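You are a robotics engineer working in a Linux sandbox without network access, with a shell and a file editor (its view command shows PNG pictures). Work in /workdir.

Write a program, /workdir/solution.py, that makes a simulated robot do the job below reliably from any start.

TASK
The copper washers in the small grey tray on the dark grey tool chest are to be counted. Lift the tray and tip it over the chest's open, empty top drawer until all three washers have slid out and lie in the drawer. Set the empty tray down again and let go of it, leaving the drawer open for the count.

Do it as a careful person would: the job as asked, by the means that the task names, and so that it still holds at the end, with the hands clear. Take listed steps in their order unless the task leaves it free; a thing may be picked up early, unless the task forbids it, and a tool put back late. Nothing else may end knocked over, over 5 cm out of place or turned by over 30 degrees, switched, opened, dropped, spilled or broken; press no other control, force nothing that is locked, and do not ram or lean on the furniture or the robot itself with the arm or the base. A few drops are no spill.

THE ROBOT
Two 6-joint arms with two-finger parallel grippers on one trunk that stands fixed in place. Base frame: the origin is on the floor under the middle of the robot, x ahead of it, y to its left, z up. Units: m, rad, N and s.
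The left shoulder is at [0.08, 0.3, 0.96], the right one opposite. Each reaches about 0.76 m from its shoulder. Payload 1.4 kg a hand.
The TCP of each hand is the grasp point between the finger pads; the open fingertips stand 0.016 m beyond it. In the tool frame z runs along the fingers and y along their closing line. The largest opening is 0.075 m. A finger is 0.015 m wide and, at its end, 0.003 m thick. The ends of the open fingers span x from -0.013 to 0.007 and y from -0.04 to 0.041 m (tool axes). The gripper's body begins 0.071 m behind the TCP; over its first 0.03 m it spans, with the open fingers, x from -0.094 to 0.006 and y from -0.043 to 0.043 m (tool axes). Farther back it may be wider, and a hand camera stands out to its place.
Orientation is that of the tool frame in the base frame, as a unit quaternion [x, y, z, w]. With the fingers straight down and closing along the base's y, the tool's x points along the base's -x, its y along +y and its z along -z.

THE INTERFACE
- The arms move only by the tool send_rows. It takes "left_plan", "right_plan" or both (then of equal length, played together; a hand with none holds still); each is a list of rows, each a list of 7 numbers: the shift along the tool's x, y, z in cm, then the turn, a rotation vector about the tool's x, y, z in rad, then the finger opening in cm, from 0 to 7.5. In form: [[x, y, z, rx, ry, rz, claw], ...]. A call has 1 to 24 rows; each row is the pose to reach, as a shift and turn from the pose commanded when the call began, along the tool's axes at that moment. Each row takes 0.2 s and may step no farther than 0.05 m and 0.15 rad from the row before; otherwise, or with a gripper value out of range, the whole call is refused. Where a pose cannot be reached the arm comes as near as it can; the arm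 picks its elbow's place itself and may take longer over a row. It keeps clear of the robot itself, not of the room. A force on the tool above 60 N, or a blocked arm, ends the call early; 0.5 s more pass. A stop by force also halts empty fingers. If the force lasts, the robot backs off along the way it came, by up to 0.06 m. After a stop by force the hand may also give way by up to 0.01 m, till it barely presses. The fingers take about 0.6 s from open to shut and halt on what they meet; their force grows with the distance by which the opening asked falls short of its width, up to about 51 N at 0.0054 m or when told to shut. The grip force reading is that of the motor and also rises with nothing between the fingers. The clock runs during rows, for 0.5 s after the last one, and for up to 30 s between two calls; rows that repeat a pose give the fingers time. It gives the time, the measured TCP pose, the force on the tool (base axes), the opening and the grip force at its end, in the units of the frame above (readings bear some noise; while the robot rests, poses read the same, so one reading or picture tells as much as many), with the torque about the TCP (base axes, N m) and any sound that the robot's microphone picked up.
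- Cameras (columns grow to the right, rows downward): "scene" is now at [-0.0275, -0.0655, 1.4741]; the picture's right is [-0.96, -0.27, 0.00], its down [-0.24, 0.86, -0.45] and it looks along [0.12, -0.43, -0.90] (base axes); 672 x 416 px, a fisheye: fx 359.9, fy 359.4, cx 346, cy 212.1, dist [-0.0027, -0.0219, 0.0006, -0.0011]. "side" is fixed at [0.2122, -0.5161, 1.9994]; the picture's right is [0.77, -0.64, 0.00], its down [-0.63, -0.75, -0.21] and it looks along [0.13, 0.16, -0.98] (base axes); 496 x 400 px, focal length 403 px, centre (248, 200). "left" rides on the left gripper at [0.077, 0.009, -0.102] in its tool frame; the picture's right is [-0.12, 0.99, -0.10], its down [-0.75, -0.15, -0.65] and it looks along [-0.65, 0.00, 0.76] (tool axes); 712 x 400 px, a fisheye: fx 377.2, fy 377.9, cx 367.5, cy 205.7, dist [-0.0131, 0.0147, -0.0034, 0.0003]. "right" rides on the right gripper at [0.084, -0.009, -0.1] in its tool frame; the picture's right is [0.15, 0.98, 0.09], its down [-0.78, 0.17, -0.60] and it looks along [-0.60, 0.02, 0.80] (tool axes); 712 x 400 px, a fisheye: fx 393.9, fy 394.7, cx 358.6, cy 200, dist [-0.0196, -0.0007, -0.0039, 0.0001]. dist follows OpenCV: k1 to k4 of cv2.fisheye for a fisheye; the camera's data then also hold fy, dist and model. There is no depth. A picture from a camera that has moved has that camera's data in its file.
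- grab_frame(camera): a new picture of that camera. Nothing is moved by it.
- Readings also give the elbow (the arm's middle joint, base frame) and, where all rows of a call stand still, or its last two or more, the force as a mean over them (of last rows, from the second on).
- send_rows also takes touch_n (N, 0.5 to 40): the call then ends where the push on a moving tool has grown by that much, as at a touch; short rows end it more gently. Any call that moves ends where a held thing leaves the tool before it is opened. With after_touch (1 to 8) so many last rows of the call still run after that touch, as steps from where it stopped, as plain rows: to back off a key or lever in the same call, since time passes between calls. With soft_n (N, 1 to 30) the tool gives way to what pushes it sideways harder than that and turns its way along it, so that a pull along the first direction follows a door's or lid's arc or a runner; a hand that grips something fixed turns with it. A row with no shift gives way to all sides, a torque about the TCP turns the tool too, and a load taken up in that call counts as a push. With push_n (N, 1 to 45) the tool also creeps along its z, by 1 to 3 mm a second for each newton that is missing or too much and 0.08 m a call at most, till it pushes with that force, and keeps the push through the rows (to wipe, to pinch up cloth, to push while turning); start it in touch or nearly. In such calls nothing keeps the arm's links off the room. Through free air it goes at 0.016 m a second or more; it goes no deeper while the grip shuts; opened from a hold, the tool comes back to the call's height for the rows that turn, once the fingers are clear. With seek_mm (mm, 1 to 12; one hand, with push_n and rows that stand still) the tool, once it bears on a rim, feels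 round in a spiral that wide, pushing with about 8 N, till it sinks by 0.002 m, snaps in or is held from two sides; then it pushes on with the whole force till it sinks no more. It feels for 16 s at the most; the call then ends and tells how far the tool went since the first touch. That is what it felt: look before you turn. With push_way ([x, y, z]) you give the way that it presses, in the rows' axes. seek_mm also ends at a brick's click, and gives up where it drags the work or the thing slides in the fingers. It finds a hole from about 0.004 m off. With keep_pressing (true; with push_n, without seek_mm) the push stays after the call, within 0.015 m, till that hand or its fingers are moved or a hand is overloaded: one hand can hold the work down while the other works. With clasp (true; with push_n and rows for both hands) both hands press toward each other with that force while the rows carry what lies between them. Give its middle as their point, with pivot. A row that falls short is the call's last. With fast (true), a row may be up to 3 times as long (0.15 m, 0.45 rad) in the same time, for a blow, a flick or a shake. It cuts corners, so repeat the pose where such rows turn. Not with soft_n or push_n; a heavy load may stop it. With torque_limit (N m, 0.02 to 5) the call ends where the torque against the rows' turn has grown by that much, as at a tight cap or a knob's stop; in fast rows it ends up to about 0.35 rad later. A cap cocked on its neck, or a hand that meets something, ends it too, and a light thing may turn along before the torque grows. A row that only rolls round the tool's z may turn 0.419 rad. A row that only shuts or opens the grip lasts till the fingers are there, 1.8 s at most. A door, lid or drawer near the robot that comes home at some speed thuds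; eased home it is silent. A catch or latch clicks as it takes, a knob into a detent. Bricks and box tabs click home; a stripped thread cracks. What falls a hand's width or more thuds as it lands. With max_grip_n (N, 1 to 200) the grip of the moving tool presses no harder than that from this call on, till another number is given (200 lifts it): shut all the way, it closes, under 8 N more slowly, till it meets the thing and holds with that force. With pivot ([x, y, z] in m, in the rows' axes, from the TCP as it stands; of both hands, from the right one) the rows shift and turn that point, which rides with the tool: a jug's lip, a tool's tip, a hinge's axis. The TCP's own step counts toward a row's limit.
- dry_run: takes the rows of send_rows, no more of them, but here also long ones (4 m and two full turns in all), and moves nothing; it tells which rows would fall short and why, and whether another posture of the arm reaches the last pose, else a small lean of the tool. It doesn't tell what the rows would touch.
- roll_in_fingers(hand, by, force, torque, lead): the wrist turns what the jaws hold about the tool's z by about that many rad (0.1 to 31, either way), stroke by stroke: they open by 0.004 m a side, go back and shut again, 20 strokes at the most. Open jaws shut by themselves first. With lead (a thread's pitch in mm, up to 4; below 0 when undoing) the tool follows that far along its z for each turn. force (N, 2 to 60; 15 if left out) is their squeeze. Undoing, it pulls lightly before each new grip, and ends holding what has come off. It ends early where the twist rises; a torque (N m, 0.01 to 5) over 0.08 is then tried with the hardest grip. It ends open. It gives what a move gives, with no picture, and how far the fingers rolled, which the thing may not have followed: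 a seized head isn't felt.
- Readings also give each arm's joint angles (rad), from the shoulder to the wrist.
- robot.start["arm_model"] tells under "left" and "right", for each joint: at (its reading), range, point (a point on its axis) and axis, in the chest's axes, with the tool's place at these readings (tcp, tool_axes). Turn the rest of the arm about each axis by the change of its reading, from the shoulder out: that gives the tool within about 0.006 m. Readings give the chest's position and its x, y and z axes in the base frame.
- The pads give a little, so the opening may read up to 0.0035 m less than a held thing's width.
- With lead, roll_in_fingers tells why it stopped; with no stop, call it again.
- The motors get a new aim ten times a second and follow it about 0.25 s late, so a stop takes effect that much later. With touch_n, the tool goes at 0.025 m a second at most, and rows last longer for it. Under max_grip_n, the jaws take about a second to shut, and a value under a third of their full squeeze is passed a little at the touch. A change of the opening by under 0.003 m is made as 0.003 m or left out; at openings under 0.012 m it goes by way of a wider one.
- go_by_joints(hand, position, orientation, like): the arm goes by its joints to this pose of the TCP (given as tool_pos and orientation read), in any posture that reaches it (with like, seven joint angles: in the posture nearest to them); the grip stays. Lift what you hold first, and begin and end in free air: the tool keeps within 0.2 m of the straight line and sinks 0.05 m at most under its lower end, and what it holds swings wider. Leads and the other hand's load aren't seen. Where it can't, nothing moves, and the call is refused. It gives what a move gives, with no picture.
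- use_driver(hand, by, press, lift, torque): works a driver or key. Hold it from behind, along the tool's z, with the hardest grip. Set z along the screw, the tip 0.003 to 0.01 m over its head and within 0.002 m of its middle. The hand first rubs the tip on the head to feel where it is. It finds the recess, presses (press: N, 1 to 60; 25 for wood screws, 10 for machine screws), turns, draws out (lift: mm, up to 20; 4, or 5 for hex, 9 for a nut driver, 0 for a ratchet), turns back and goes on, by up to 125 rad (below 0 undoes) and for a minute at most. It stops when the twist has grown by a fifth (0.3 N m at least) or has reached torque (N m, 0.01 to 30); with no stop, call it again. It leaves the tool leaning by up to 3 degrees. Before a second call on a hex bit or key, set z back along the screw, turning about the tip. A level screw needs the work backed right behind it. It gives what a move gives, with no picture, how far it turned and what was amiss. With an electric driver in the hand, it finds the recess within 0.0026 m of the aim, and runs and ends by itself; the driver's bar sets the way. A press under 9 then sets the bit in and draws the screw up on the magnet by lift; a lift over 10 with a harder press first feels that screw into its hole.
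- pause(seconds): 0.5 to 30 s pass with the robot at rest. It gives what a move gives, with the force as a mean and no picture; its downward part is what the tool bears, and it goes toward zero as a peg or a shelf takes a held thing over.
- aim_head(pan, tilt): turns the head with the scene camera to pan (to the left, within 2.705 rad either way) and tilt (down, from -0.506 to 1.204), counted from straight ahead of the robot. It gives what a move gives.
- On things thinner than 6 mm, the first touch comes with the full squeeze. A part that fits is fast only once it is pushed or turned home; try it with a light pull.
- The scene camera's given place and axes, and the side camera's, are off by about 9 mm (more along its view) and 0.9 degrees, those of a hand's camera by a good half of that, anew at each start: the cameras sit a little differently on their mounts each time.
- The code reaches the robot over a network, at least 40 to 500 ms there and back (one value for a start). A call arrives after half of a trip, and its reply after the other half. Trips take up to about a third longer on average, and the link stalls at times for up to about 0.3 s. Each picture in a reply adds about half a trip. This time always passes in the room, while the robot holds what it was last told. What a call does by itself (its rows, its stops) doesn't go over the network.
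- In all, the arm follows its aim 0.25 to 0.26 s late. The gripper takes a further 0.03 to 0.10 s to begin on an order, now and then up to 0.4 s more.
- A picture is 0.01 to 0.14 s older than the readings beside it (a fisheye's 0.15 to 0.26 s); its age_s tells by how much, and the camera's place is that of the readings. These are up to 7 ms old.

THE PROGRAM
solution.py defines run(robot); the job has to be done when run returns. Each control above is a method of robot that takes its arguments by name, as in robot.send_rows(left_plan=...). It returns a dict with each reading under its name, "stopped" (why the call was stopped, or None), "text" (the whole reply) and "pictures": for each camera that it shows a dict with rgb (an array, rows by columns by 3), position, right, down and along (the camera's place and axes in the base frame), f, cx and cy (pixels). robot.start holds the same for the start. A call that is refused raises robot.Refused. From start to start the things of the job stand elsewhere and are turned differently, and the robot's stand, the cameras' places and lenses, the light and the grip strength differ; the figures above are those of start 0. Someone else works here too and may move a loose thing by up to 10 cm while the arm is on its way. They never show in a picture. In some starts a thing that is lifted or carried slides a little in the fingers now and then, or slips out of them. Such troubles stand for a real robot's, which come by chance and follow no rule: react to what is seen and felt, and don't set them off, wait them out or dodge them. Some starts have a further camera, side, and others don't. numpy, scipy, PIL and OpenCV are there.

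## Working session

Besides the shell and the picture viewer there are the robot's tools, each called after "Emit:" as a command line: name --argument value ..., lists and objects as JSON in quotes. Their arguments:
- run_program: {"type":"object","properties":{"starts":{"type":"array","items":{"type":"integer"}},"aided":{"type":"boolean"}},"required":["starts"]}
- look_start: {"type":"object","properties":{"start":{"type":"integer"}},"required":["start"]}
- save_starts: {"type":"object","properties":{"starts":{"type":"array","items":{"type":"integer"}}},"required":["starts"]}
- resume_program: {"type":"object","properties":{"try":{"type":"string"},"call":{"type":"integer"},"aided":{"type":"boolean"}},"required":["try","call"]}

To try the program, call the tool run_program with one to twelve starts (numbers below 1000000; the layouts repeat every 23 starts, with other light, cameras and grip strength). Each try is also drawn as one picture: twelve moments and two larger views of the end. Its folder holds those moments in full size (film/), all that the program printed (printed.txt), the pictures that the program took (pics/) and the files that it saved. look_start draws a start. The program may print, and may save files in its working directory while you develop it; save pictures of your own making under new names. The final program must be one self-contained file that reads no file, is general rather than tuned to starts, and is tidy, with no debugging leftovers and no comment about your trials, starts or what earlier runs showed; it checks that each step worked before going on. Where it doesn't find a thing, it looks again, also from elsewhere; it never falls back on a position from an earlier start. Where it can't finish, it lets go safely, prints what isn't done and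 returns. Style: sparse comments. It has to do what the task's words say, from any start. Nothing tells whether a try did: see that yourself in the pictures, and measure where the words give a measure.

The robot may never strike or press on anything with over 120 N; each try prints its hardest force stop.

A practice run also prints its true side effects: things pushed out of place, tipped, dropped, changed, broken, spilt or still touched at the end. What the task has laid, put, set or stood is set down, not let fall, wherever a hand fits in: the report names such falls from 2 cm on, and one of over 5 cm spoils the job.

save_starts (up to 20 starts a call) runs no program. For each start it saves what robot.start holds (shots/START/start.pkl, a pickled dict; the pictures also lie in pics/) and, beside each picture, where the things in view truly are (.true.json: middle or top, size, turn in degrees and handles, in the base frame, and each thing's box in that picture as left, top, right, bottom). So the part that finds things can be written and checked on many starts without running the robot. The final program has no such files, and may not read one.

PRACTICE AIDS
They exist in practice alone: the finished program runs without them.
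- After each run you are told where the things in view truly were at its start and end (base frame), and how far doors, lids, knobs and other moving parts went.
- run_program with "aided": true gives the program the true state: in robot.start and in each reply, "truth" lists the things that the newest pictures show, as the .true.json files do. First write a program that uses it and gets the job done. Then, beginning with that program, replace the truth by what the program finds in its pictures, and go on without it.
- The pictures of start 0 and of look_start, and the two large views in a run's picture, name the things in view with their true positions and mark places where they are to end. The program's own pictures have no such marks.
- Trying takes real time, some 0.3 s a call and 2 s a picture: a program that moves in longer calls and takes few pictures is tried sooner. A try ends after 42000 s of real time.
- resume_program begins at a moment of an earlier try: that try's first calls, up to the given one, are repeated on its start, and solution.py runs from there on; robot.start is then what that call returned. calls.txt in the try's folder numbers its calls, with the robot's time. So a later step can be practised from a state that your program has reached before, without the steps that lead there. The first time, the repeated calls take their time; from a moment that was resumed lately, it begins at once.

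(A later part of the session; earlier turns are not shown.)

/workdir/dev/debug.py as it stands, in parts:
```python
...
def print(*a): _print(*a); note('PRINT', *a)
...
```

Emit:
run_program --starts '[5000,5001,5002,5003,5004,5005,5006,5007,5008,5009,5010,5011]'

```text
start 5000: the program ran to its end; ended at 126 s after 73 calls; force stops 0; side effects: none; picture: runs/022_start5000/film.png
truly, at the start (base frame, m): bolt tray middle [0.426, 0.72, 0.862], turned 47.0 degrees; grey chest first drawer inside top [0.313, 0.597, 0.696], turned -21.0 degrees; sealing washer middle [0.413, 0.705, 0.852], turned 47.0 degrees; sealing washer middle [0.427, 0.747, 0.852], turned 47.0 degrees; sealing washer middle [0.455, 0.721, 0.852], turned 47.0 degrees; grey chest first drawer middle [0.298, 0.558, 0.721], slid to 0.236 (shut 0.0, open 0.312); paste tin middle [0.246, 0.821, 0.907], turned -64.0 degrees; balance weight middle [0.712, -0.294, 0.793], turned -31.0 degrees; grey chest second drawer middle [0.383, 0.778, 0.621], slid to 0.0 (shut 0.0, open 0.312); balancer main switch middle [0.664, -0.374, 0.647], turned to 0.0 degrees (shut 0.0, open 90.0); wax tub middle [0.279, 1.034, 0.892], turned 113.0 degrees; balance weight middle [0.815, -0.356, 0.793], turned -31.0 degrees; grey chest third drawer middle [0.383, 0.778, 0.521], slid to 0.0 (shut 0.0, open 0.312)
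truly, at the end (base frame, m): 
truly, parts that move: grey chest first drawer slides from 0 (shut) to 312 (open) mm: 236 at the start, 236 to 236 on the way, 236 at the end; grey chest second drawer slides from 0 (shut) to 312 (open) mm: 0 at the start, 0 to 0 on the way, 0 at the end; balancer main switch turns from 0 (shut) to 90 (open) degrees: 0 at the start, 0 to 0 on the way, 0 at the end; grey chest third drawer slides from 0 (shut) to 312 (open) mm: 0 at the start, 0 to 0 on the way, 0 at the end
The tray stands empty on the chest; 3 of 3 washers are in sight in the drawer.

start 5001: the program ran to its end; ended at 136 s after 83 calls; force stops 0; side effects: none; picture: runs/022_start5001/film.png
truly, at the start (base frame, m): bolt tray middle [0.676, -0.036, 0.849], turned 0.0 degrees; grey chest first drawer inside top [0.476, -0.05, 0.683], turned -68.0 degrees; sealing washer middle [0.656, -0.036, 0.84], turned 0.0 degrees; sealing washer middle [0.696, -0.018, 0.84], turned 0.0 degrees; sealing washer middle [0.696, -0.056, 0.84], turned 0.0 degrees; grey chest first drawer middle [0.437, -0.065, 0.709], slid to 0.2714 (shut 0.0, open 0.312); paste tin middle [0.601, 0.111, 0.894], turned -29.0 degrees
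truly, at the end (base frame, m): bolt tray middle [0.696, -0.022, 0.849], turned 1.0 degrees; grey chest first drawer inside top [0.476, -0.05, 0.683], turned -68.0 degrees; sealing washer middle [0.43, -0.04, 0.685], turned 118.0 degrees; sealing washer middle [0.429, -0.073, 0.685], turned 3.0 degrees; sealing washer middle [0.433, -0.043, 0.688], turned 113.0 degrees; ratchet middle [0.127, 0.626, 0.719], turned -25.0 degrees; combination spanner middle [0.18, 0.741, 0.806], turned -26.0 degrees
truly, parts that move: grey chest first drawer slides from 0 (shut) to 312 (open) mm: 271.4 at the start, 271.4 to 271.4 on the way, 271.4 at the end; grey chest second drawer slides from 0 (shut) to 312 (open) mm: 0 at the start, 0 to 0 on the way, 0 at the end; grey chest third drawer slides from 0 (shut) to 312 (open) mm: 0 at the start, 0 to 0 on the way, 0 at the end; grey chest fourth drawer slides from 0 (shut) to 312 (open) mm: 51.8 at the start, 51.8 to 51.8 on the way, 51.8 at the end
The tray stands empty on the chest; 2 of 3 washers are in sight in the drawer.

start 5002: the program ran to its end; ended at 133 s after 87 calls; force stops 0; side effects: none; picture: runs/022_start5002/film.png
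truly, at the start (base frame, m): bolt tray middle [0.765, -0.228, 0.86], turned -40.0 degrees; grey chest first drawer inside top [0.683, -0.087, 0.694], turned -108.0 degrees; sealing washer middle [0.75, -0.215, 0.851], turned -40.0 degrees; sealing washer middle [0.792, -0.227, 0.851], turned -40.0 degrees; sealing washer middle [0.767, -0.256, 0.851], turned -40.0 degrees; grey chest first drawer middle [0.644, -0.075, 0.72], slid to 0.22 (shut 0.0, open 0.312)
truly, at the end (base frame, m): bolt tray middle [0.774, -0.229, 0.86], turned -43.0 degrees; grey chest first drawer inside top [0.683, -0.087, 0.694], turned -108.0 degrees; sealing washer middle [0.52, -0.133, 0.696], turned 46.0 degrees; sealing washer middle [0.538, -0.208, 0.698], turned -22.0 degrees; sealing washer middle [0.559, -0.203, 0.696], turned -51.0 degrees
truly, parts that move: grey chest first drawer slides from 0 (shut) to 312 (open) mm: 220 at the start, 220 to 220 on the way, 220 at the end; grey chest third drawer slides from 0 (shut) to 312 (open) mm: 46.9 at the start, 46.9 to 46.9 on the way, 46.9 at the end
The tray stands empty on the chest; 3 of 3 washers are in sight in the drawer.

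start 5003: the program ran to its end; ended at 120 s after 74 calls; force stops 0; side effects: none; picture: runs/022_start5003/film.png
truly, at the start (base frame, m): bolt tray middle [0.347, 0.816, 0.862], turned 52.0 degrees; grey chest first drawer inside top [0.249, 0.623, 0.696], turned -16.0 degrees; sealing washer middle [0.335, 0.8, 0.852], turned 52.0 degrees; sealing washer middle [0.346, 0.843, 0.852], turned 52.0 degrees; sealing washer middle [0.375, 0.819, 0.852], turned 52.0 degrees; grey chest first drawer middle [0.238, 0.584, 0.721], slid to 0.2837 (shut 0.0, open 0.312); balance weight middle [0.739, -0.183, 0.793], turned -26.0 degrees; balancer main switch middle [0.698, -0.267, 0.647], turned to 0.0 degrees (shut 0.0, open 90.0)
truly, at the end (base frame, m): bolt tray middle [0.355, 0.829, 0.862], turned 52.0 degrees; grey chest first drawer inside top [0.249, 0.623, 0.696], turned -16.0 degrees; sealing washer middle [0.219, 0.599, 0.697], turned 165.0 degrees; sealing washer middle [0.194, 0.572, 0.697], turned 126.0 degrees; sealing washer middle [0.233, 0.641, 0.697], turned -49.0 degrees; grey chest first drawer middle [0.238, 0.584, 0.721], slid to 0.2837 (shut 0.0, open 0.312)
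truly, parts that move: grey chest first drawer slides from 0 (shut) to 312 (open) mm: 283.7 at the start, 283.7 to 283.7 on the way, 283.7 at the end; balancer main switch turns from 0 (shut) to 90 (open) degrees: 0 at the start, 0 to 0 on the way, 0 at the end; grey chest second drawer slides from 0 (shut) to 312 (open) mm: 0 at the start, 0 to 0 on the way, 0 at the end; grey chest third drawer slides from 0 (shut) to 312 (open) mm: 0 at the start, 0 to 0 on the way, 0 at the end
The tray stands empty on the chest; 3 of 3 washers are in sight in the drawer.

start 5004: the program ran to its end; ended at 118 s after 77 calls; force stops 0; side effects: none; picture: runs/022_start5004/film.png
truly, at the start (base frame, m): bolt tray middle [0.676, -0.043, 0.854], turned 0.0 degrees; grey chest first drawer inside top [0.506, 0.008, 0.688], turned -68.0 degrees; sealing washer middle [0.656, -0.043, 0.844], turned 0.0 degrees; sealing washer middle [0.696, -0.025, 0.844], turned 0.0 degrees; sealing washer middle [0.696, -0.063, 0.844], turned 0.0 degrees; paste tin middle [0.607, 0.138, 0.899], turned -16.0 degrees; grey chest first drawer middle [0.468, -0.007, 0.713], slid to 0.2382 (shut 0.0, open 0.312); wax tub middle [0.783, 0.277, 0.884], turned -64.0 degrees
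truly, at the end (base frame, m): bolt tray middle [0.683, -0.041, 0.854], turned -4.0 degrees; grey chest first drawer inside top [0.506, 0.008, 0.688], turned -68.0 degrees; sealing washer middle [0.409, -0.008, 0.689], turned -65.0 degrees; sealing washer middle [0.429, -0.194, 0.689], turned 30.0 degrees; sealing washer middle [0.438, 0.006, 0.689], turned 121.0 degrees; paste tin middle [0.607, 0.138, 0.899], turned -16.0 degrees
truly, parts that move: grey chest first drawer slides from 0 (shut) to 312 (open) mm: 238.2 at the start, 238.2 to 238.2 on the way, 238.2 at the end; grey chest second drawer slides from 0 (shut) to 312 (open) mm: 0 at the start, 0 to 0 on the way, 0 at the end; grey chest third drawer slides from 0 (shut) to 312 (open) mm: 41.6 at the start, 41.6 to 41.6 on the way, 41.6 at the end
The tray stands empty on the chest; 2 of 3 washers are in sight in the drawer.

start 5005: the program ran to its end; ended at 135 s after 89 calls; force stops 0; side effects: none; picture: runs/022_start5005/film.png
truly, at the start (base frame, m): bolt tray middle [0.348, 0.798, 0.861], turned 42.0 degrees; grey chest first drawer inside top [0.263, 0.6, 0.695], turned -26.0 degrees; sealing washer middle [0.333, 0.784, 0.852], turned 42.0 degrees; sealing washer middle [0.351, 0.824, 0.852], turned 42.0 degrees; sealing washer middle [0.376, 0.796, 0.852], turned 42.0 degrees; balance weight middle [0.61, -0.268, 0.792], turned -36.0 degrees; balancer main switch middle [0.555, -0.343, 0.646], turned to 0.0 degrees (shut 0.0, open 90.0); balance weight middle [0.707, -0.339, 0.792], turned -36.0 degrees; grey chest first drawer middle [0.245, 0.563, 0.721], slid to 0.2972 (shut 0.0, open 0.312); pliers middle [0.772, -0.213, 0.791], turned 34.0 degrees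; balance weight middle [0.804, -0.409, 0.792], turned -36.0 degrees
truly, at the end (base frame, m): bolt tray middle [0.351, 0.802, 0.861], turned 42.0 degrees; grey chest first drawer inside top [0.263, 0.6, 0.695], turned -26.0 degrees; sealing washer middle [0.204, 0.557, 0.697], turned -1.0 degrees; sealing washer middle [0.209, 0.56, 0.7], turned 88.0 degrees; sealing washer middle [0.223, 0.589, 0.697], turned 43.0 degrees; grey chest first drawer middle [0.245, 0.563, 0.721], slid to 0.2972 (shut 0.0, open 0.312)
truly, parts that move: balancer main switch turns from 0 (shut) to 90 (open) degrees: 0 at the start, 0 to 0 on the way, 0 at the end; grey chest first drawer slides from 0 (shut) to 312 (open) mm: 297.2 at the start, 297.2 to 297.2 on the way, 297.2 at the end; grey chest second drawer slides from 0 (shut) to 312 (open) mm: 0 at the start, 0 to 0 on the way, 0 at the end; grey chest third drawer slides from 0 (shut) to 312 (open) mm: 0 at the start, 0 to 0 on the way, 0 at the end; grey chest fourth drawer slides from 0 (shut) to 312 (open) mm: 57.4 at the start, 57.4 to 57.4 on the way, 57.4 at the end
The tray stands empty on the chest; 2 of 3 washers are in sight in the drawer.

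start 5006: the program ran to its end; ended at 168 s after 120 calls; force stops 0; side effects: none; picture: runs/022_start5006/film.png
truly, at the start (base frame, m): bolt tray middle [0.667, -0.163, 0.849], turned -6.0 degrees; grey chest first drawer inside top [0.459, -0.185, 0.683], turned -74.0 degrees; sealing washer middle [0.647, -0.161, 0.84], turned -6.0 degrees; sealing washer middle [0.688, -0.147, 0.84], turned -6.0 degrees; sealing washer middle [0.685, -0.185, 0.84], turned -6.0 degrees; grey chest first drawer middle [0.42, -0.196, 0.709], slid to 0.2752 (shut 0.0, open 0.312); paste tin middle [0.561, 0.031, 0.894], turned -113.0 degrees; red chest first drawer middle [0.259, 0.659, 0.828], slid to 0.0 (shut 0.0, open 0.328); rag tub middle [0.393, 0.729, 1.039], turned -31.0 degrees
truly, at the end (base frame, m): bolt tray middle [0.687, -0.157, 0.849], turned -6.0 degrees; grey chest first drawer inside top [0.459, -0.185, 0.683], turned -74.0 degrees; sealing washer middle [0.396, -0.156, 0.685], turned -68.0 degrees; sealing washer middle [0.391, -0.19, 0.685], turned -68.0 degrees; sealing washer middle [0.415, -0.155, 0.687], turned 133.0 degrees; red chest first drawer middle [0.259, 0.659, 0.828], slid to 0.0 (shut 0.0, open 0.328); rag tub middle [0.393, 0.729, 1.039], turned -31.0 degrees; ratchet middle [0.089, 0.725, 0.97], turned -23.0 degrees; grey chest first drawer middle [0.42, -0.196, 0.709], slid to 0.2752 (shut 0.0, open 0.312); red chest second drawer middle [0.259, 0.659, 0.728], slid to 0.0 (shut 0.0, open 0.328)
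truly, parts that move: grey chest first drawer slides from 0 (shut) to 312 (open) mm: 275.2 at the start, 275.2 to 275.2 on the way, 275.2 at the end; red chest first drawer slides from 0 (shut) to 328 (open) mm: 0 at the start, 0 to 0 on the way, 0 at the end; red chest second drawer slides from 0 (shut) to 328 (open) mm: 0 at the start, 0 to 0 on the way, 0 at the end; grey chest second drawer slides from 0 (shut) to 312 (open) mm: 0 at the start, 0 to 0 on the way, 0 at the end; grey chest third drawer slides from 0 (shut) to 312 (open) mm: 58 at the start, 58 to 58 on the way, 58 at the end; grey chest fourth drawer slides from 0 (shut) to 312 (open) mm: 0 at the start, 0 to 0 on the way, 0 at the end; grey chest fifth drawer slides from 0 (shut) to 312 (open) mm: 0 at the start, 0 to 0 on the way, 0 at the end
Trying again: the tray slipped out of the fingers.
Trying again: the tray slipped out of the fingers.
The tray stands empty on the chest; 3 of 3 washers are in sight in the drawer.

start 5007: the program ran to its end; ended at 91 s after 63 calls; force stops 0; side effects: none; picture: runs/022_start5007/film.png
truly, at the start (base frame, m): bolt tray middle [0.636, -0.12, 0.852], turned -7.0 degrees; grey chest first drawer inside top [0.408, -0.131, 0.686], turned -75.0 degrees; sealing washer middle [0.616, -0.118, 0.842], turned -7.0 degrees; sealing washer middle [0.658, -0.105, 0.842], turned -7.0 degrees; sealing washer middle [0.653, -0.142, 0.842], turned -7.0 degrees; paste tin middle [0.586, 0.022, 0.897], turned -48.0 degrees
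truly, at the end (base frame, m): bolt tray middle [0.649, -0.113, 0.852], turned -9.0 degrees; grey chest first drawer inside top [0.408, -0.131, 0.686], turned -75.0 degrees; sealing washer middle [0.367, -0.116, 0.687], turned -75.0 degrees; sealing washer middle [0.37, -0.134, 0.69], turned -52.0 degrees; sealing washer middle [0.38, -0.087, 0.687], turned -27.0 degrees; red chest first drawer middle [0.248, 0.723, 0.831], slid to 0.0 (shut 0.0, open 0.328); rag tub middle [0.384, 0.79, 1.042], turned -32.0 degrees; grey chest first drawer middle [0.368, -0.142, 0.712], slid to 0.2976 (shut 0.0, open 0.312)
truly, parts that move: red chest first drawer slides from 0 (shut) to 328 (open) mm: 0 at the start, 0 to 0 on the way, 0 at the end; grey chest first drawer slides from 0 (shut) to 312 (open) mm: 297.6 at the start, 297.6 to 297.6 on the way, 297.6 at the end; grey chest second drawer slides from 0 (shut) to 312 (open) mm: 0 at the start, 0 to 0 on the way, 0 at the end; grey chest third drawer slides from 0 (shut) to 312 (open) mm: 45.3 at the start, 45.3 to 45.3 on the way, 45.3 at the end
The tray stands empty on the chest; 3 of 3 washers are in sight in the drawer.

start 5008: the program ran to its end; ended at 160 s after 82 calls; force stops 0; side effects: none; picture: runs/022_start5008/film.png
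truly, at the start (base frame, m): bolt tray middle [0.68, -0.046, 0.854], turned -4.0 degrees; grey chest first drawer inside top [0.45, -0.026, 0.688], turned -72.0 degrees; sealing washer middle [0.66, -0.044, 0.844], turned -4.0 degrees; sealing washer middle [0.702, -0.029, 0.844], turned -4.0 degrees; sealing washer middle [0.699, -0.067, 0.844], turned -4.0 degrees; paste tin middle [0.648, 0.125, 0.899], turned -112.0 degrees; grey chest first drawer middle [0.411, -0.038, 0.714], slid to 0.3045 (shut 0.0, open 0.312); wax tub middle [0.819, 0.248, 0.884], turned -64.0 degrees
truly, at the end (base frame, m): bolt tray middle [0.696, -0.041, 0.854], turned -3.0 degrees; grey chest first drawer inside top [0.45, -0.026, 0.688], turned -72.0 degrees; sealing washer middle [0.431, -0.049, 0.689], turned 47.0 degrees; sealing washer middle [0.425, -0.045, 0.692], turned 9.0 degrees; sealing washer middle [0.418, 0.006, 0.689], turned -90.0 degrees
truly, parts that move: grey chest first drawer slides from 0 (shut) to 312 (open) mm: 304.5 at the start, 304.5 to 304.5 on the way, 304.5 at the end; grey chest second drawer slides from 0 (shut) to 312 (open) mm: 0 at the start, 0 to 0 on the way, 0 at the end; grey chest third drawer slides from 0 (shut) to 312 (open) mm: 0 at the start, 0 to 0 on the way, 0 at the end; grey chest fourth drawer slides from 0 (shut) to 312 (open) mm: 59.7 at the start, 59.7 to 59.7 on the way, 59.7 at the end
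The tray stands empty on the chest; 2 of 3 washers are in sight in the drawer.

start 5009: the program ran to its end; ended at 111 s after 64 calls; force stops 0; side effects: none; picture: runs/022_start5009/film.png
truly, at the start (base frame, m): bolt tray middle [0.598, 0.019, 0.848], turned 0.0 degrees; grey chest first drawer inside top [0.404, -0.074, 0.682], turned -68.0 degrees; sealing washer middle [0.578, 0.019, 0.838], turned 0.0 degrees; sealing washer middle [0.618, 0.036, 0.838], turned 0.0 degrees; sealing washer middle [0.617, -0.002, 0.838], turned 0.0 degrees; paste tin middle [0.534, 0.237, 0.893], turned -59.0 degrees; grey chest first drawer middle [0.366, -0.089, 0.708], slid to 0.3076 (shut 0.0, open 0.312); wax tub middle [0.723, 0.294, 0.878], turned -111.0 degrees
truly, at the end (base frame, m): 
truly, parts that move: grey chest first drawer slides from 0 (shut) to 312 (open) mm: 307.6 at the start, 307.6 to 307.6 on the way, 307.6 at the end; red chest first drawer slides from 0 (shut) to 328 (open) mm: 35.9 at the start, 35.9 to 35.9 on the way, 35.9 at the end; grey chest second drawer slides from 0 (shut) to 312 (open) mm: 48 at the start, 48 to 48 on the way, 48 at the end; grey chest third drawer slides from 0 (shut) to 312 (open) mm: 33.3 at the start, 33.3 to 33.3 on the way, 33.3 at the end
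The tray stands empty on the chest; 3 of 3 washers are in sight in the drawer.

start 5010: the program ran to its end; ended at 88 s after 66 calls; force stops 0; side effects: none; picture: runs/022_start5010/film.png
truly, at the start (base frame, m): bolt tray middle [0.706, -0.116, 0.852], turned 2.0 degrees; grey chest first drawer inside top [0.497, -0.098, 0.686], turned -66.0 degrees; sealing washer middle [0.686, -0.117, 0.842], turned 2.0 degrees; sealing washer middle [0.726, -0.098, 0.842], turned 2.0 degrees; sealing washer middle [0.727, -0.136, 0.842], turned 2.0 degrees; grey chest first drawer middle [0.459, -0.114, 0.711], slid to 0.2798 (shut 0.0, open 0.312)
truly, at the end (base frame, m): bolt tray middle [0.708, -0.118, 0.852], turned -1.0 degrees; grey chest first drawer inside top [0.497, -0.098, 0.686], turned -66.0 degrees; sealing washer middle [0.46, -0.08, 0.687], turned -52.0 degrees; sealing washer middle [0.451, -0.122, 0.687], turned -64.0 degrees; sealing washer middle [0.463, -0.032, 0.687], turned 111.0 degrees; red chest first drawer middle [0.194, 0.715, 0.83], slid to 0.0 (shut 0.0, open 0.328); rag tub middle [0.318, 0.802, 1.042], turned -23.0 degrees; ratchet middle [0.14, 0.588, 0.722], turned -23.0 degrees; extension bar middle [0.158, 0.636, 0.715], turned -25.0 degrees; red chest second drawer middle [0.176, 0.675, 0.73], slid to 0.0444 (shut 0.0, open 0.328)
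truly, parts that move: grey chest first drawer slides from 0 (shut) to 312 (open) mm: 279.8 at the start, 279.8 to 279.8 on the way, 279.8 at the end; red chest first drawer slides from 0 (shut) to 328 (open) mm: 0 at the start, 0 to 0 on the way, 0 at the end; red chest second drawer slides from 0 (shut) to 328 (open) mm: 44.4 at the start, 44.4 to 44.4 on the way, 44.4 at the end; grey chest second drawer slides from 0 (shut) to 312 (open) mm: 0 at the start, 0 to 0 on the way, 0 at the end; grey chest third drawer slides from 0 (shut) to 312 (open) mm: 50.2 at the start, 50.2 to 50.2 on the way, 50.2 at the end
The tray stands empty on the chest; 3 of 3 washers are in sight in the drawer.

start 5011: the program ran to its end; ended at 117 s after 81 calls; force stops 0; side effects: none; picture: runs/022_start5011/film.png
truly, at the start (base frame, m): bolt tray middle [0.373, 0.72, 0.864], turned 44.0 degrees; grey chest first drawer inside top [0.269, 0.608, 0.698], turned -24.0 degrees; sealing washer middle [0.359, 0.706, 0.854], turned 44.0 degrees; sealing washer middle [0.375, 0.746, 0.854], turned 44.0 degrees; sealing washer middle [0.402, 0.719, 0.854], turned 44.0 degrees; grey chest first drawer middle [0.252, 0.57, 0.723], slid to 0.22 (shut 0.0, open 0.312); paste tin middle [0.221, 0.832, 0.897], turned -46.0 degrees; balance weight middle [0.625, -0.314, 0.795], turned -34.0 degrees; grey chest second drawer middle [0.34, 0.772, 0.623], slid to 0.0 (shut 0.0, open 0.312); balance weight middle [0.725, -0.38, 0.795], turned -34.0 degrees; pliers middle [0.784, -0.252, 0.794], turned 36.0 degrees; grey chest third drawer middle [0.34, 0.772, 0.523], slid to 0.0 (shut 0.0, open 0.312); wax tub middle [0.246, 1.028, 0.894], turned -17.0 degrees
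truly, at the end (base frame, m): bolt tray middle [0.387, 0.736, 0.864], turned 43.0 degrees; grey chest first drawer inside top [0.269, 0.608, 0.698], turned -24.0 degrees; sealing washer middle [0.162, 0.511, 0.699], turned 7.0 degrees; sealing washer middle [0.208, 0.497, 0.699], turned 156.0 degrees; sealing washer middle [0.157, 0.565, 0.699], turned 153.0 degrees; grey chest first drawer middle [0.252, 0.57, 0.723], slid to 0.22 (shut 0.0, open 0.312)
truly, parts that move: grey chest first drawer slides from 0 (shut) to 312 (open) mm: 220 at the start, 220 to 220 on the way, 220 at the end; grey chest second drawer slides from 0 (shut) to 312 (open) mm: 0 at the start, 0 to 0 on the way, 0 at the end; grey chest third drawer slides from 0 (shut) to 312 (open) mm: 0 at the start, 0 to 0 on the way, 0 at the end
The tray stands empty on the chest; 3 of 3 washers are in sight in the drawer.
```

View /workdir/runs/022_start5000/film.png

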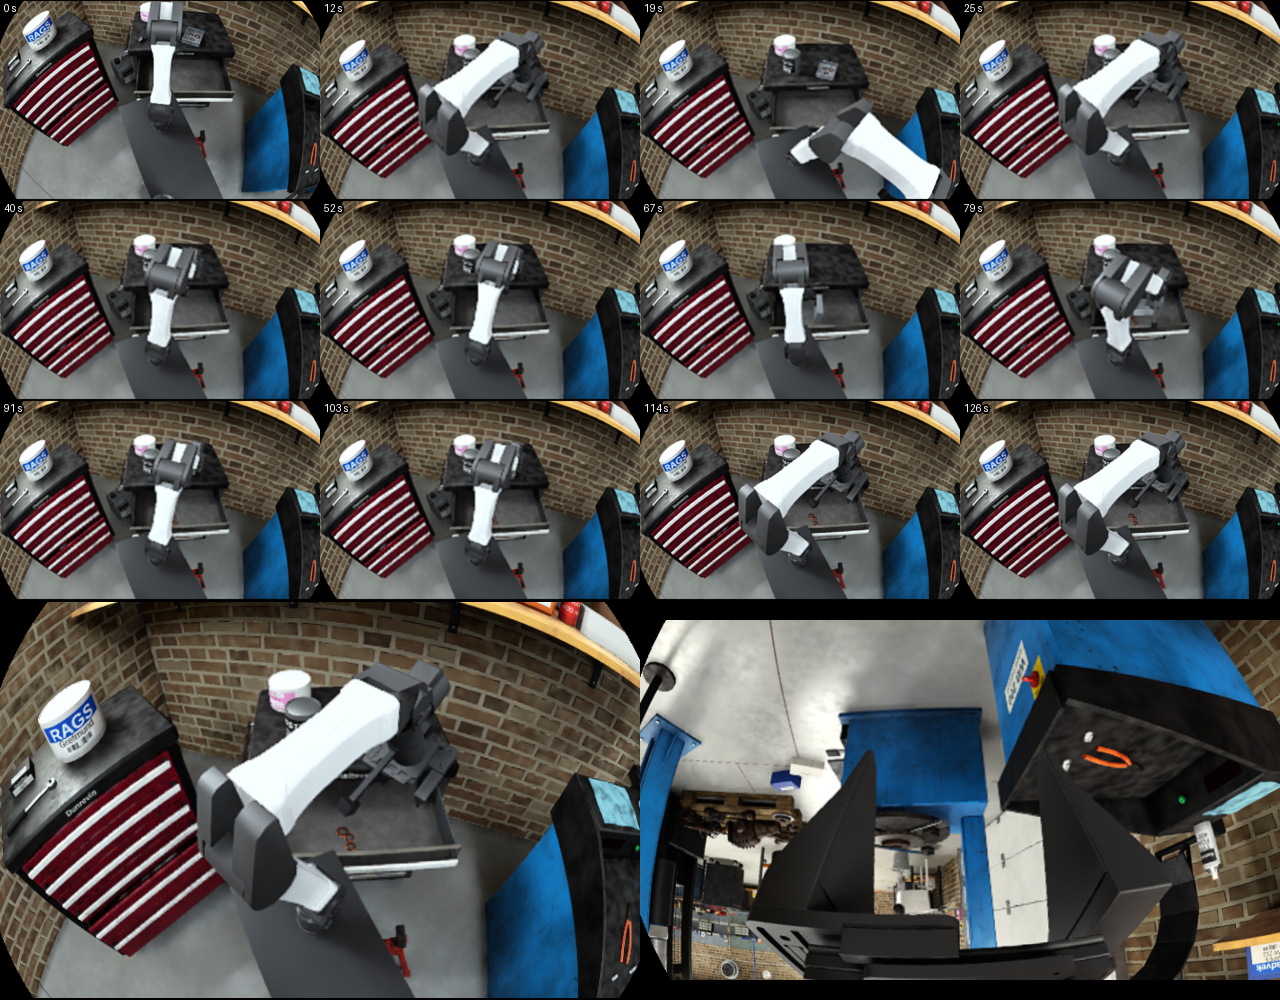

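View /workdir/runs/022_start5009/film.png

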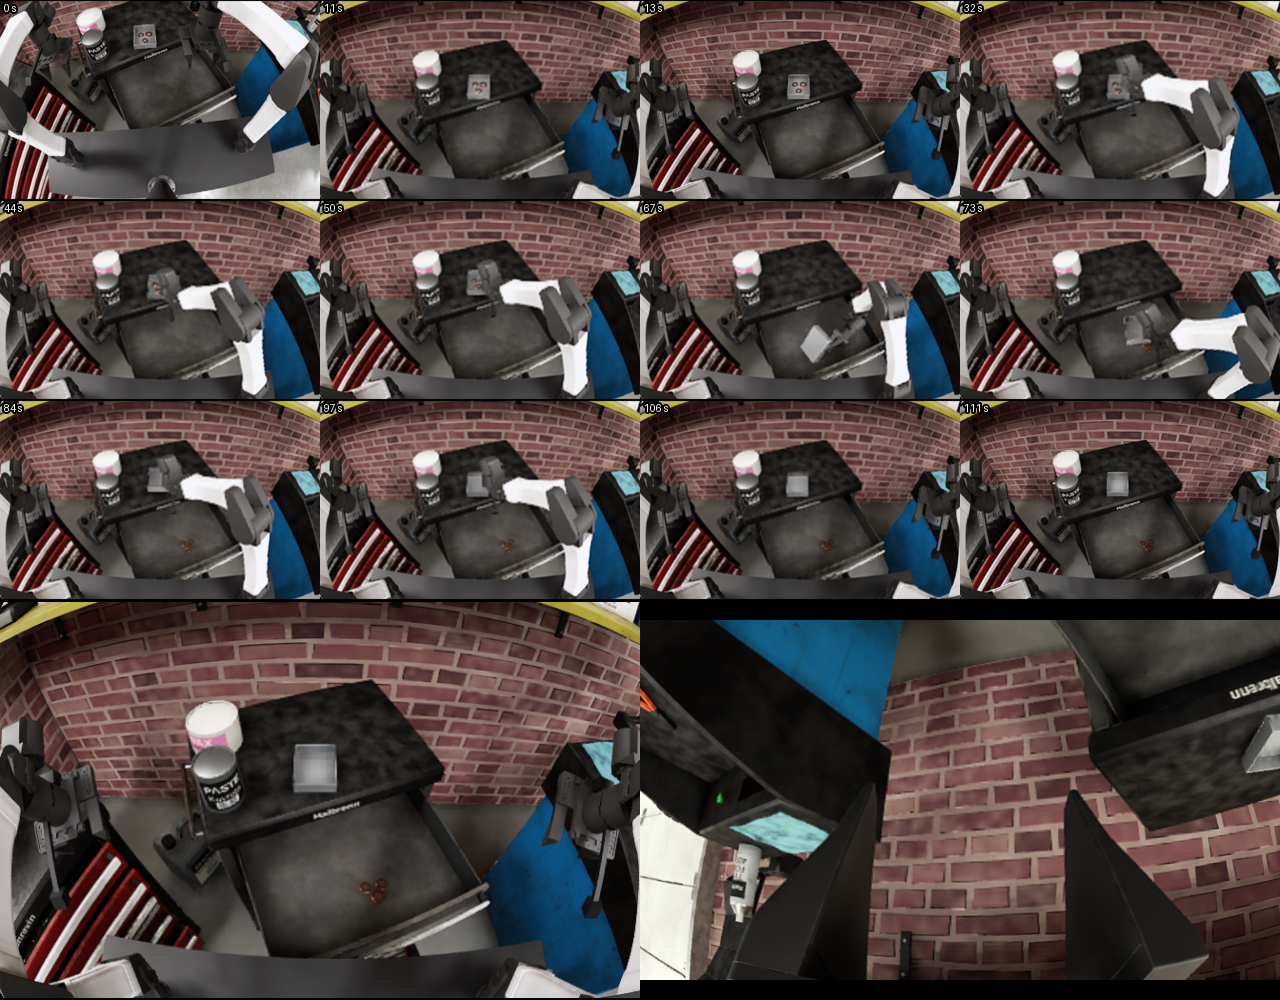

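```bash
cd /workdir; ls runs/022_start5000 runs/022_start5000/pics runs/022_start5000/film; cat runs/022_start5000/printed.txt; echo ---; cat runs/022_start5009/printed.txt; echo ---; cat runs/022_start5006/printed.txt
```

```text
runs/022_start5000:
calls.txt
film
film.png
pics
printed.txt
solution.py

runs/022_start5000/film:
00_0s.png
01_12s.png
02_19s.png
03_25s.png
04_40s.png
05_52s.png
06_67s.png
07_79s.png
08_91s.png
09_103s.png
10_114s.png
11_126s.png

runs/022_start5000/pics:
000_left.json
000_left.png
000_right.json
000_right.png
000_scene.json
000_scene.png
000_side.json
000_side.png
001_left.json
001_left.png
002_right.json
002_right.png
013_scene.json
013_scene.png
017_scene.json
017_scene.png
024_left.json
024_left.png
029_left.json
029_left.png
036_left.json
036_left.png
042_left.json
042_left.png
046_left.json
046_left.png
059_scene.json
059_scene.png
061_left.json
061_left.png
066_left.json
066_left.png
078_left.json
078_left.png
084_scene.json
084_scene.png
087_scene.json
087_scene.png
The tray stands empty on the chest; 3 of 3 washers are in sight in the drawer.
---
The tray stands empty on the chest; 3 of 3 washers are in sight in the drawer.
---
Trying again: the tray slipped out of the fingers.
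Trying again: the tray slipped out of the fingers.
The tray stands empty on the chest; 3 of 3 washers are in sight in the drawer.
```

```bash
cd /workdir; python - <<'E'
from PIL import Image
a=Image.open('runs/022_start5000/pics/078_left.png').convert('RGB')
b=Image.open('runs/022_start5000/pics/087_scene.png').convert('RGB')
print(a.size,b.size)
c=b.crop((300,180,440,300)).resize((560,480),Image.LANCZOS)
W=a.width+c.width;H=max(a.height,c.height)
m=Image.new('RGB',(W,H));m.paste(a,(0,0));m.paste(c,(a.width,0));m.save('dev/m.png')
E
cat runs/022_start5006/calls.txt | cut -c1-170 | head -150; ls runs/022_start5006/pics | grep png
```

```text
(712, 400) (672, 416)
1 0.1 s grab_frame
2 0.2 s grab_frame
3 1.4 s send_rows
4 2.3 s send_rows
5 3.7 s send_rows
6 4.4 s go_by_joints
7 5.8 s send_rows
8 6.5 s go_by_joints
9 7.8 s aim_head
10 8.8 s pause
11 8.9 s grab_frame
12 13.3 s send_rows
13 14.1 s go_by_joints
14 14.1 s grab_frame
15 18.6 s send_rows
16 19.3 s go_by_joints
17 26.0 s aim_head
18 27.0 s pause
19 27.0 s grab_frame
20 35.3 s send_rows
21 36.0 s send_rows
22 36.1 s grab_frame
23 39.7 s send_rows
24 41.2 s send_rows
25 42.0 s send_rows
26 42.0 s grab_frame
27 44.2 s send_rows
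28 45.0 s send_rows
29 46.1 s send_rows
30 46.9 s send_rows
31 47.6 s send_rows
32 47.7 s grab_frame
33 48.6 s send_rows
34 50.0 s send_rows
35 51.4 s send_rows
36 52.5 s send_rows
37 53.3 s send_rows
38 54.2 s send_rows
39 57.4 s send_rows
40 58.2 s go_by_joints
41 59.2 s aim_head
42 60.3 s pause
43 60.3 s grab_frame
44 63.7 s send_rows
45 64.4 s send_rows
46 64.5 s grab_frame
47 68.2 s send_rows
48 69.8 s send_rows
49 70.5 s send_rows
50 70.6 s grab_frame
51 73.0 s send_rows
52 73.7 s send_rows
53 74.8 s send_rows
54 75.6 s send_rows
55 76.4 s send_rows
56 76.4 s grab_frame
57 77.5 s send_rows
58 78.8 s send_rows
59 80.2 s send_rows
60 81.1 s send_rows
61 82.1 s send_rows
62 82.8 s send_rows
63 82.9 s grab_frame
64 85.6 s send_rows
65 86.3 s send_rows
66 86.4 s grab_frame
67 94.1 s send_rows
68 95.3 s send_rows
69 96.2 s send_rows
70 97.2 s send_rows
71 98.2 s send_rows
72 99.2 s send_rows
73 104.5 s send_rows
74 107.1 s send_rows
75 107.9 s send_rows
76 110.4 s send_rows
77 111.2 s go_by_joints
78 112.2 s aim_head
79 113.3 s pause
80 113.3 s grab_frame
81 115.9 s send_rows
82 116.7 s send_rows
83 116.7 s grab_frame
84 122.4 s send_rows
85 126.0 s send_rows
86 126.7 s send_rows
87 126.8 s grab_frame
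88 129.5 s send_rows
89 130.6 s send_rows
90 131.4 s send_rows
91 132.2 s send_rows
92 132.2 s grab_frame
93 134.0 s send_rows
94 135.0 s send_rows
95 135.9 s send_rows
96 140.1 s send_rows
97 140.8 s send_rows
98 140.9 s grab_frame
99 143.1 s send_rows
100 145.3 s send_rows
101 146.0 s send_rows
102 146.1 s grab_frame
103 147.6 s send_rows
104 148.5 s send_rows
105 149.7 s send_rows
106 150.6 s send_rows
107 151.6 s send_rows
108 152.8 s send_rows
109 153.5 s send_rows
110 154.8 s send_rows
111 156.6 s send_rows
112 157.6 s send_rows
113 159.6 s send_rows
114 160.4 s send_rows
115 160.4 s grab_frame
116 164.7 s send_rows
117 165.4 s go_by_joints
118 166.5 s aim_head
119 167.5 s pause
120 167.6 s grab_frame
000_left.png
000_right.png
000_scene.png
000_side.png
001_left.png
002_right.png
012_scene.png
016_scene.png
023_scene.png
027_right.png
032_right.png
039_right.png
052_scene.png
055_right.png
060_right.png
067_right.png
075_right.png
079_right.png
097_scene.png
100_right.png
105_right.png
111_right.png
118_right.png
122_right.png
137_right.png
143_scene.png
```

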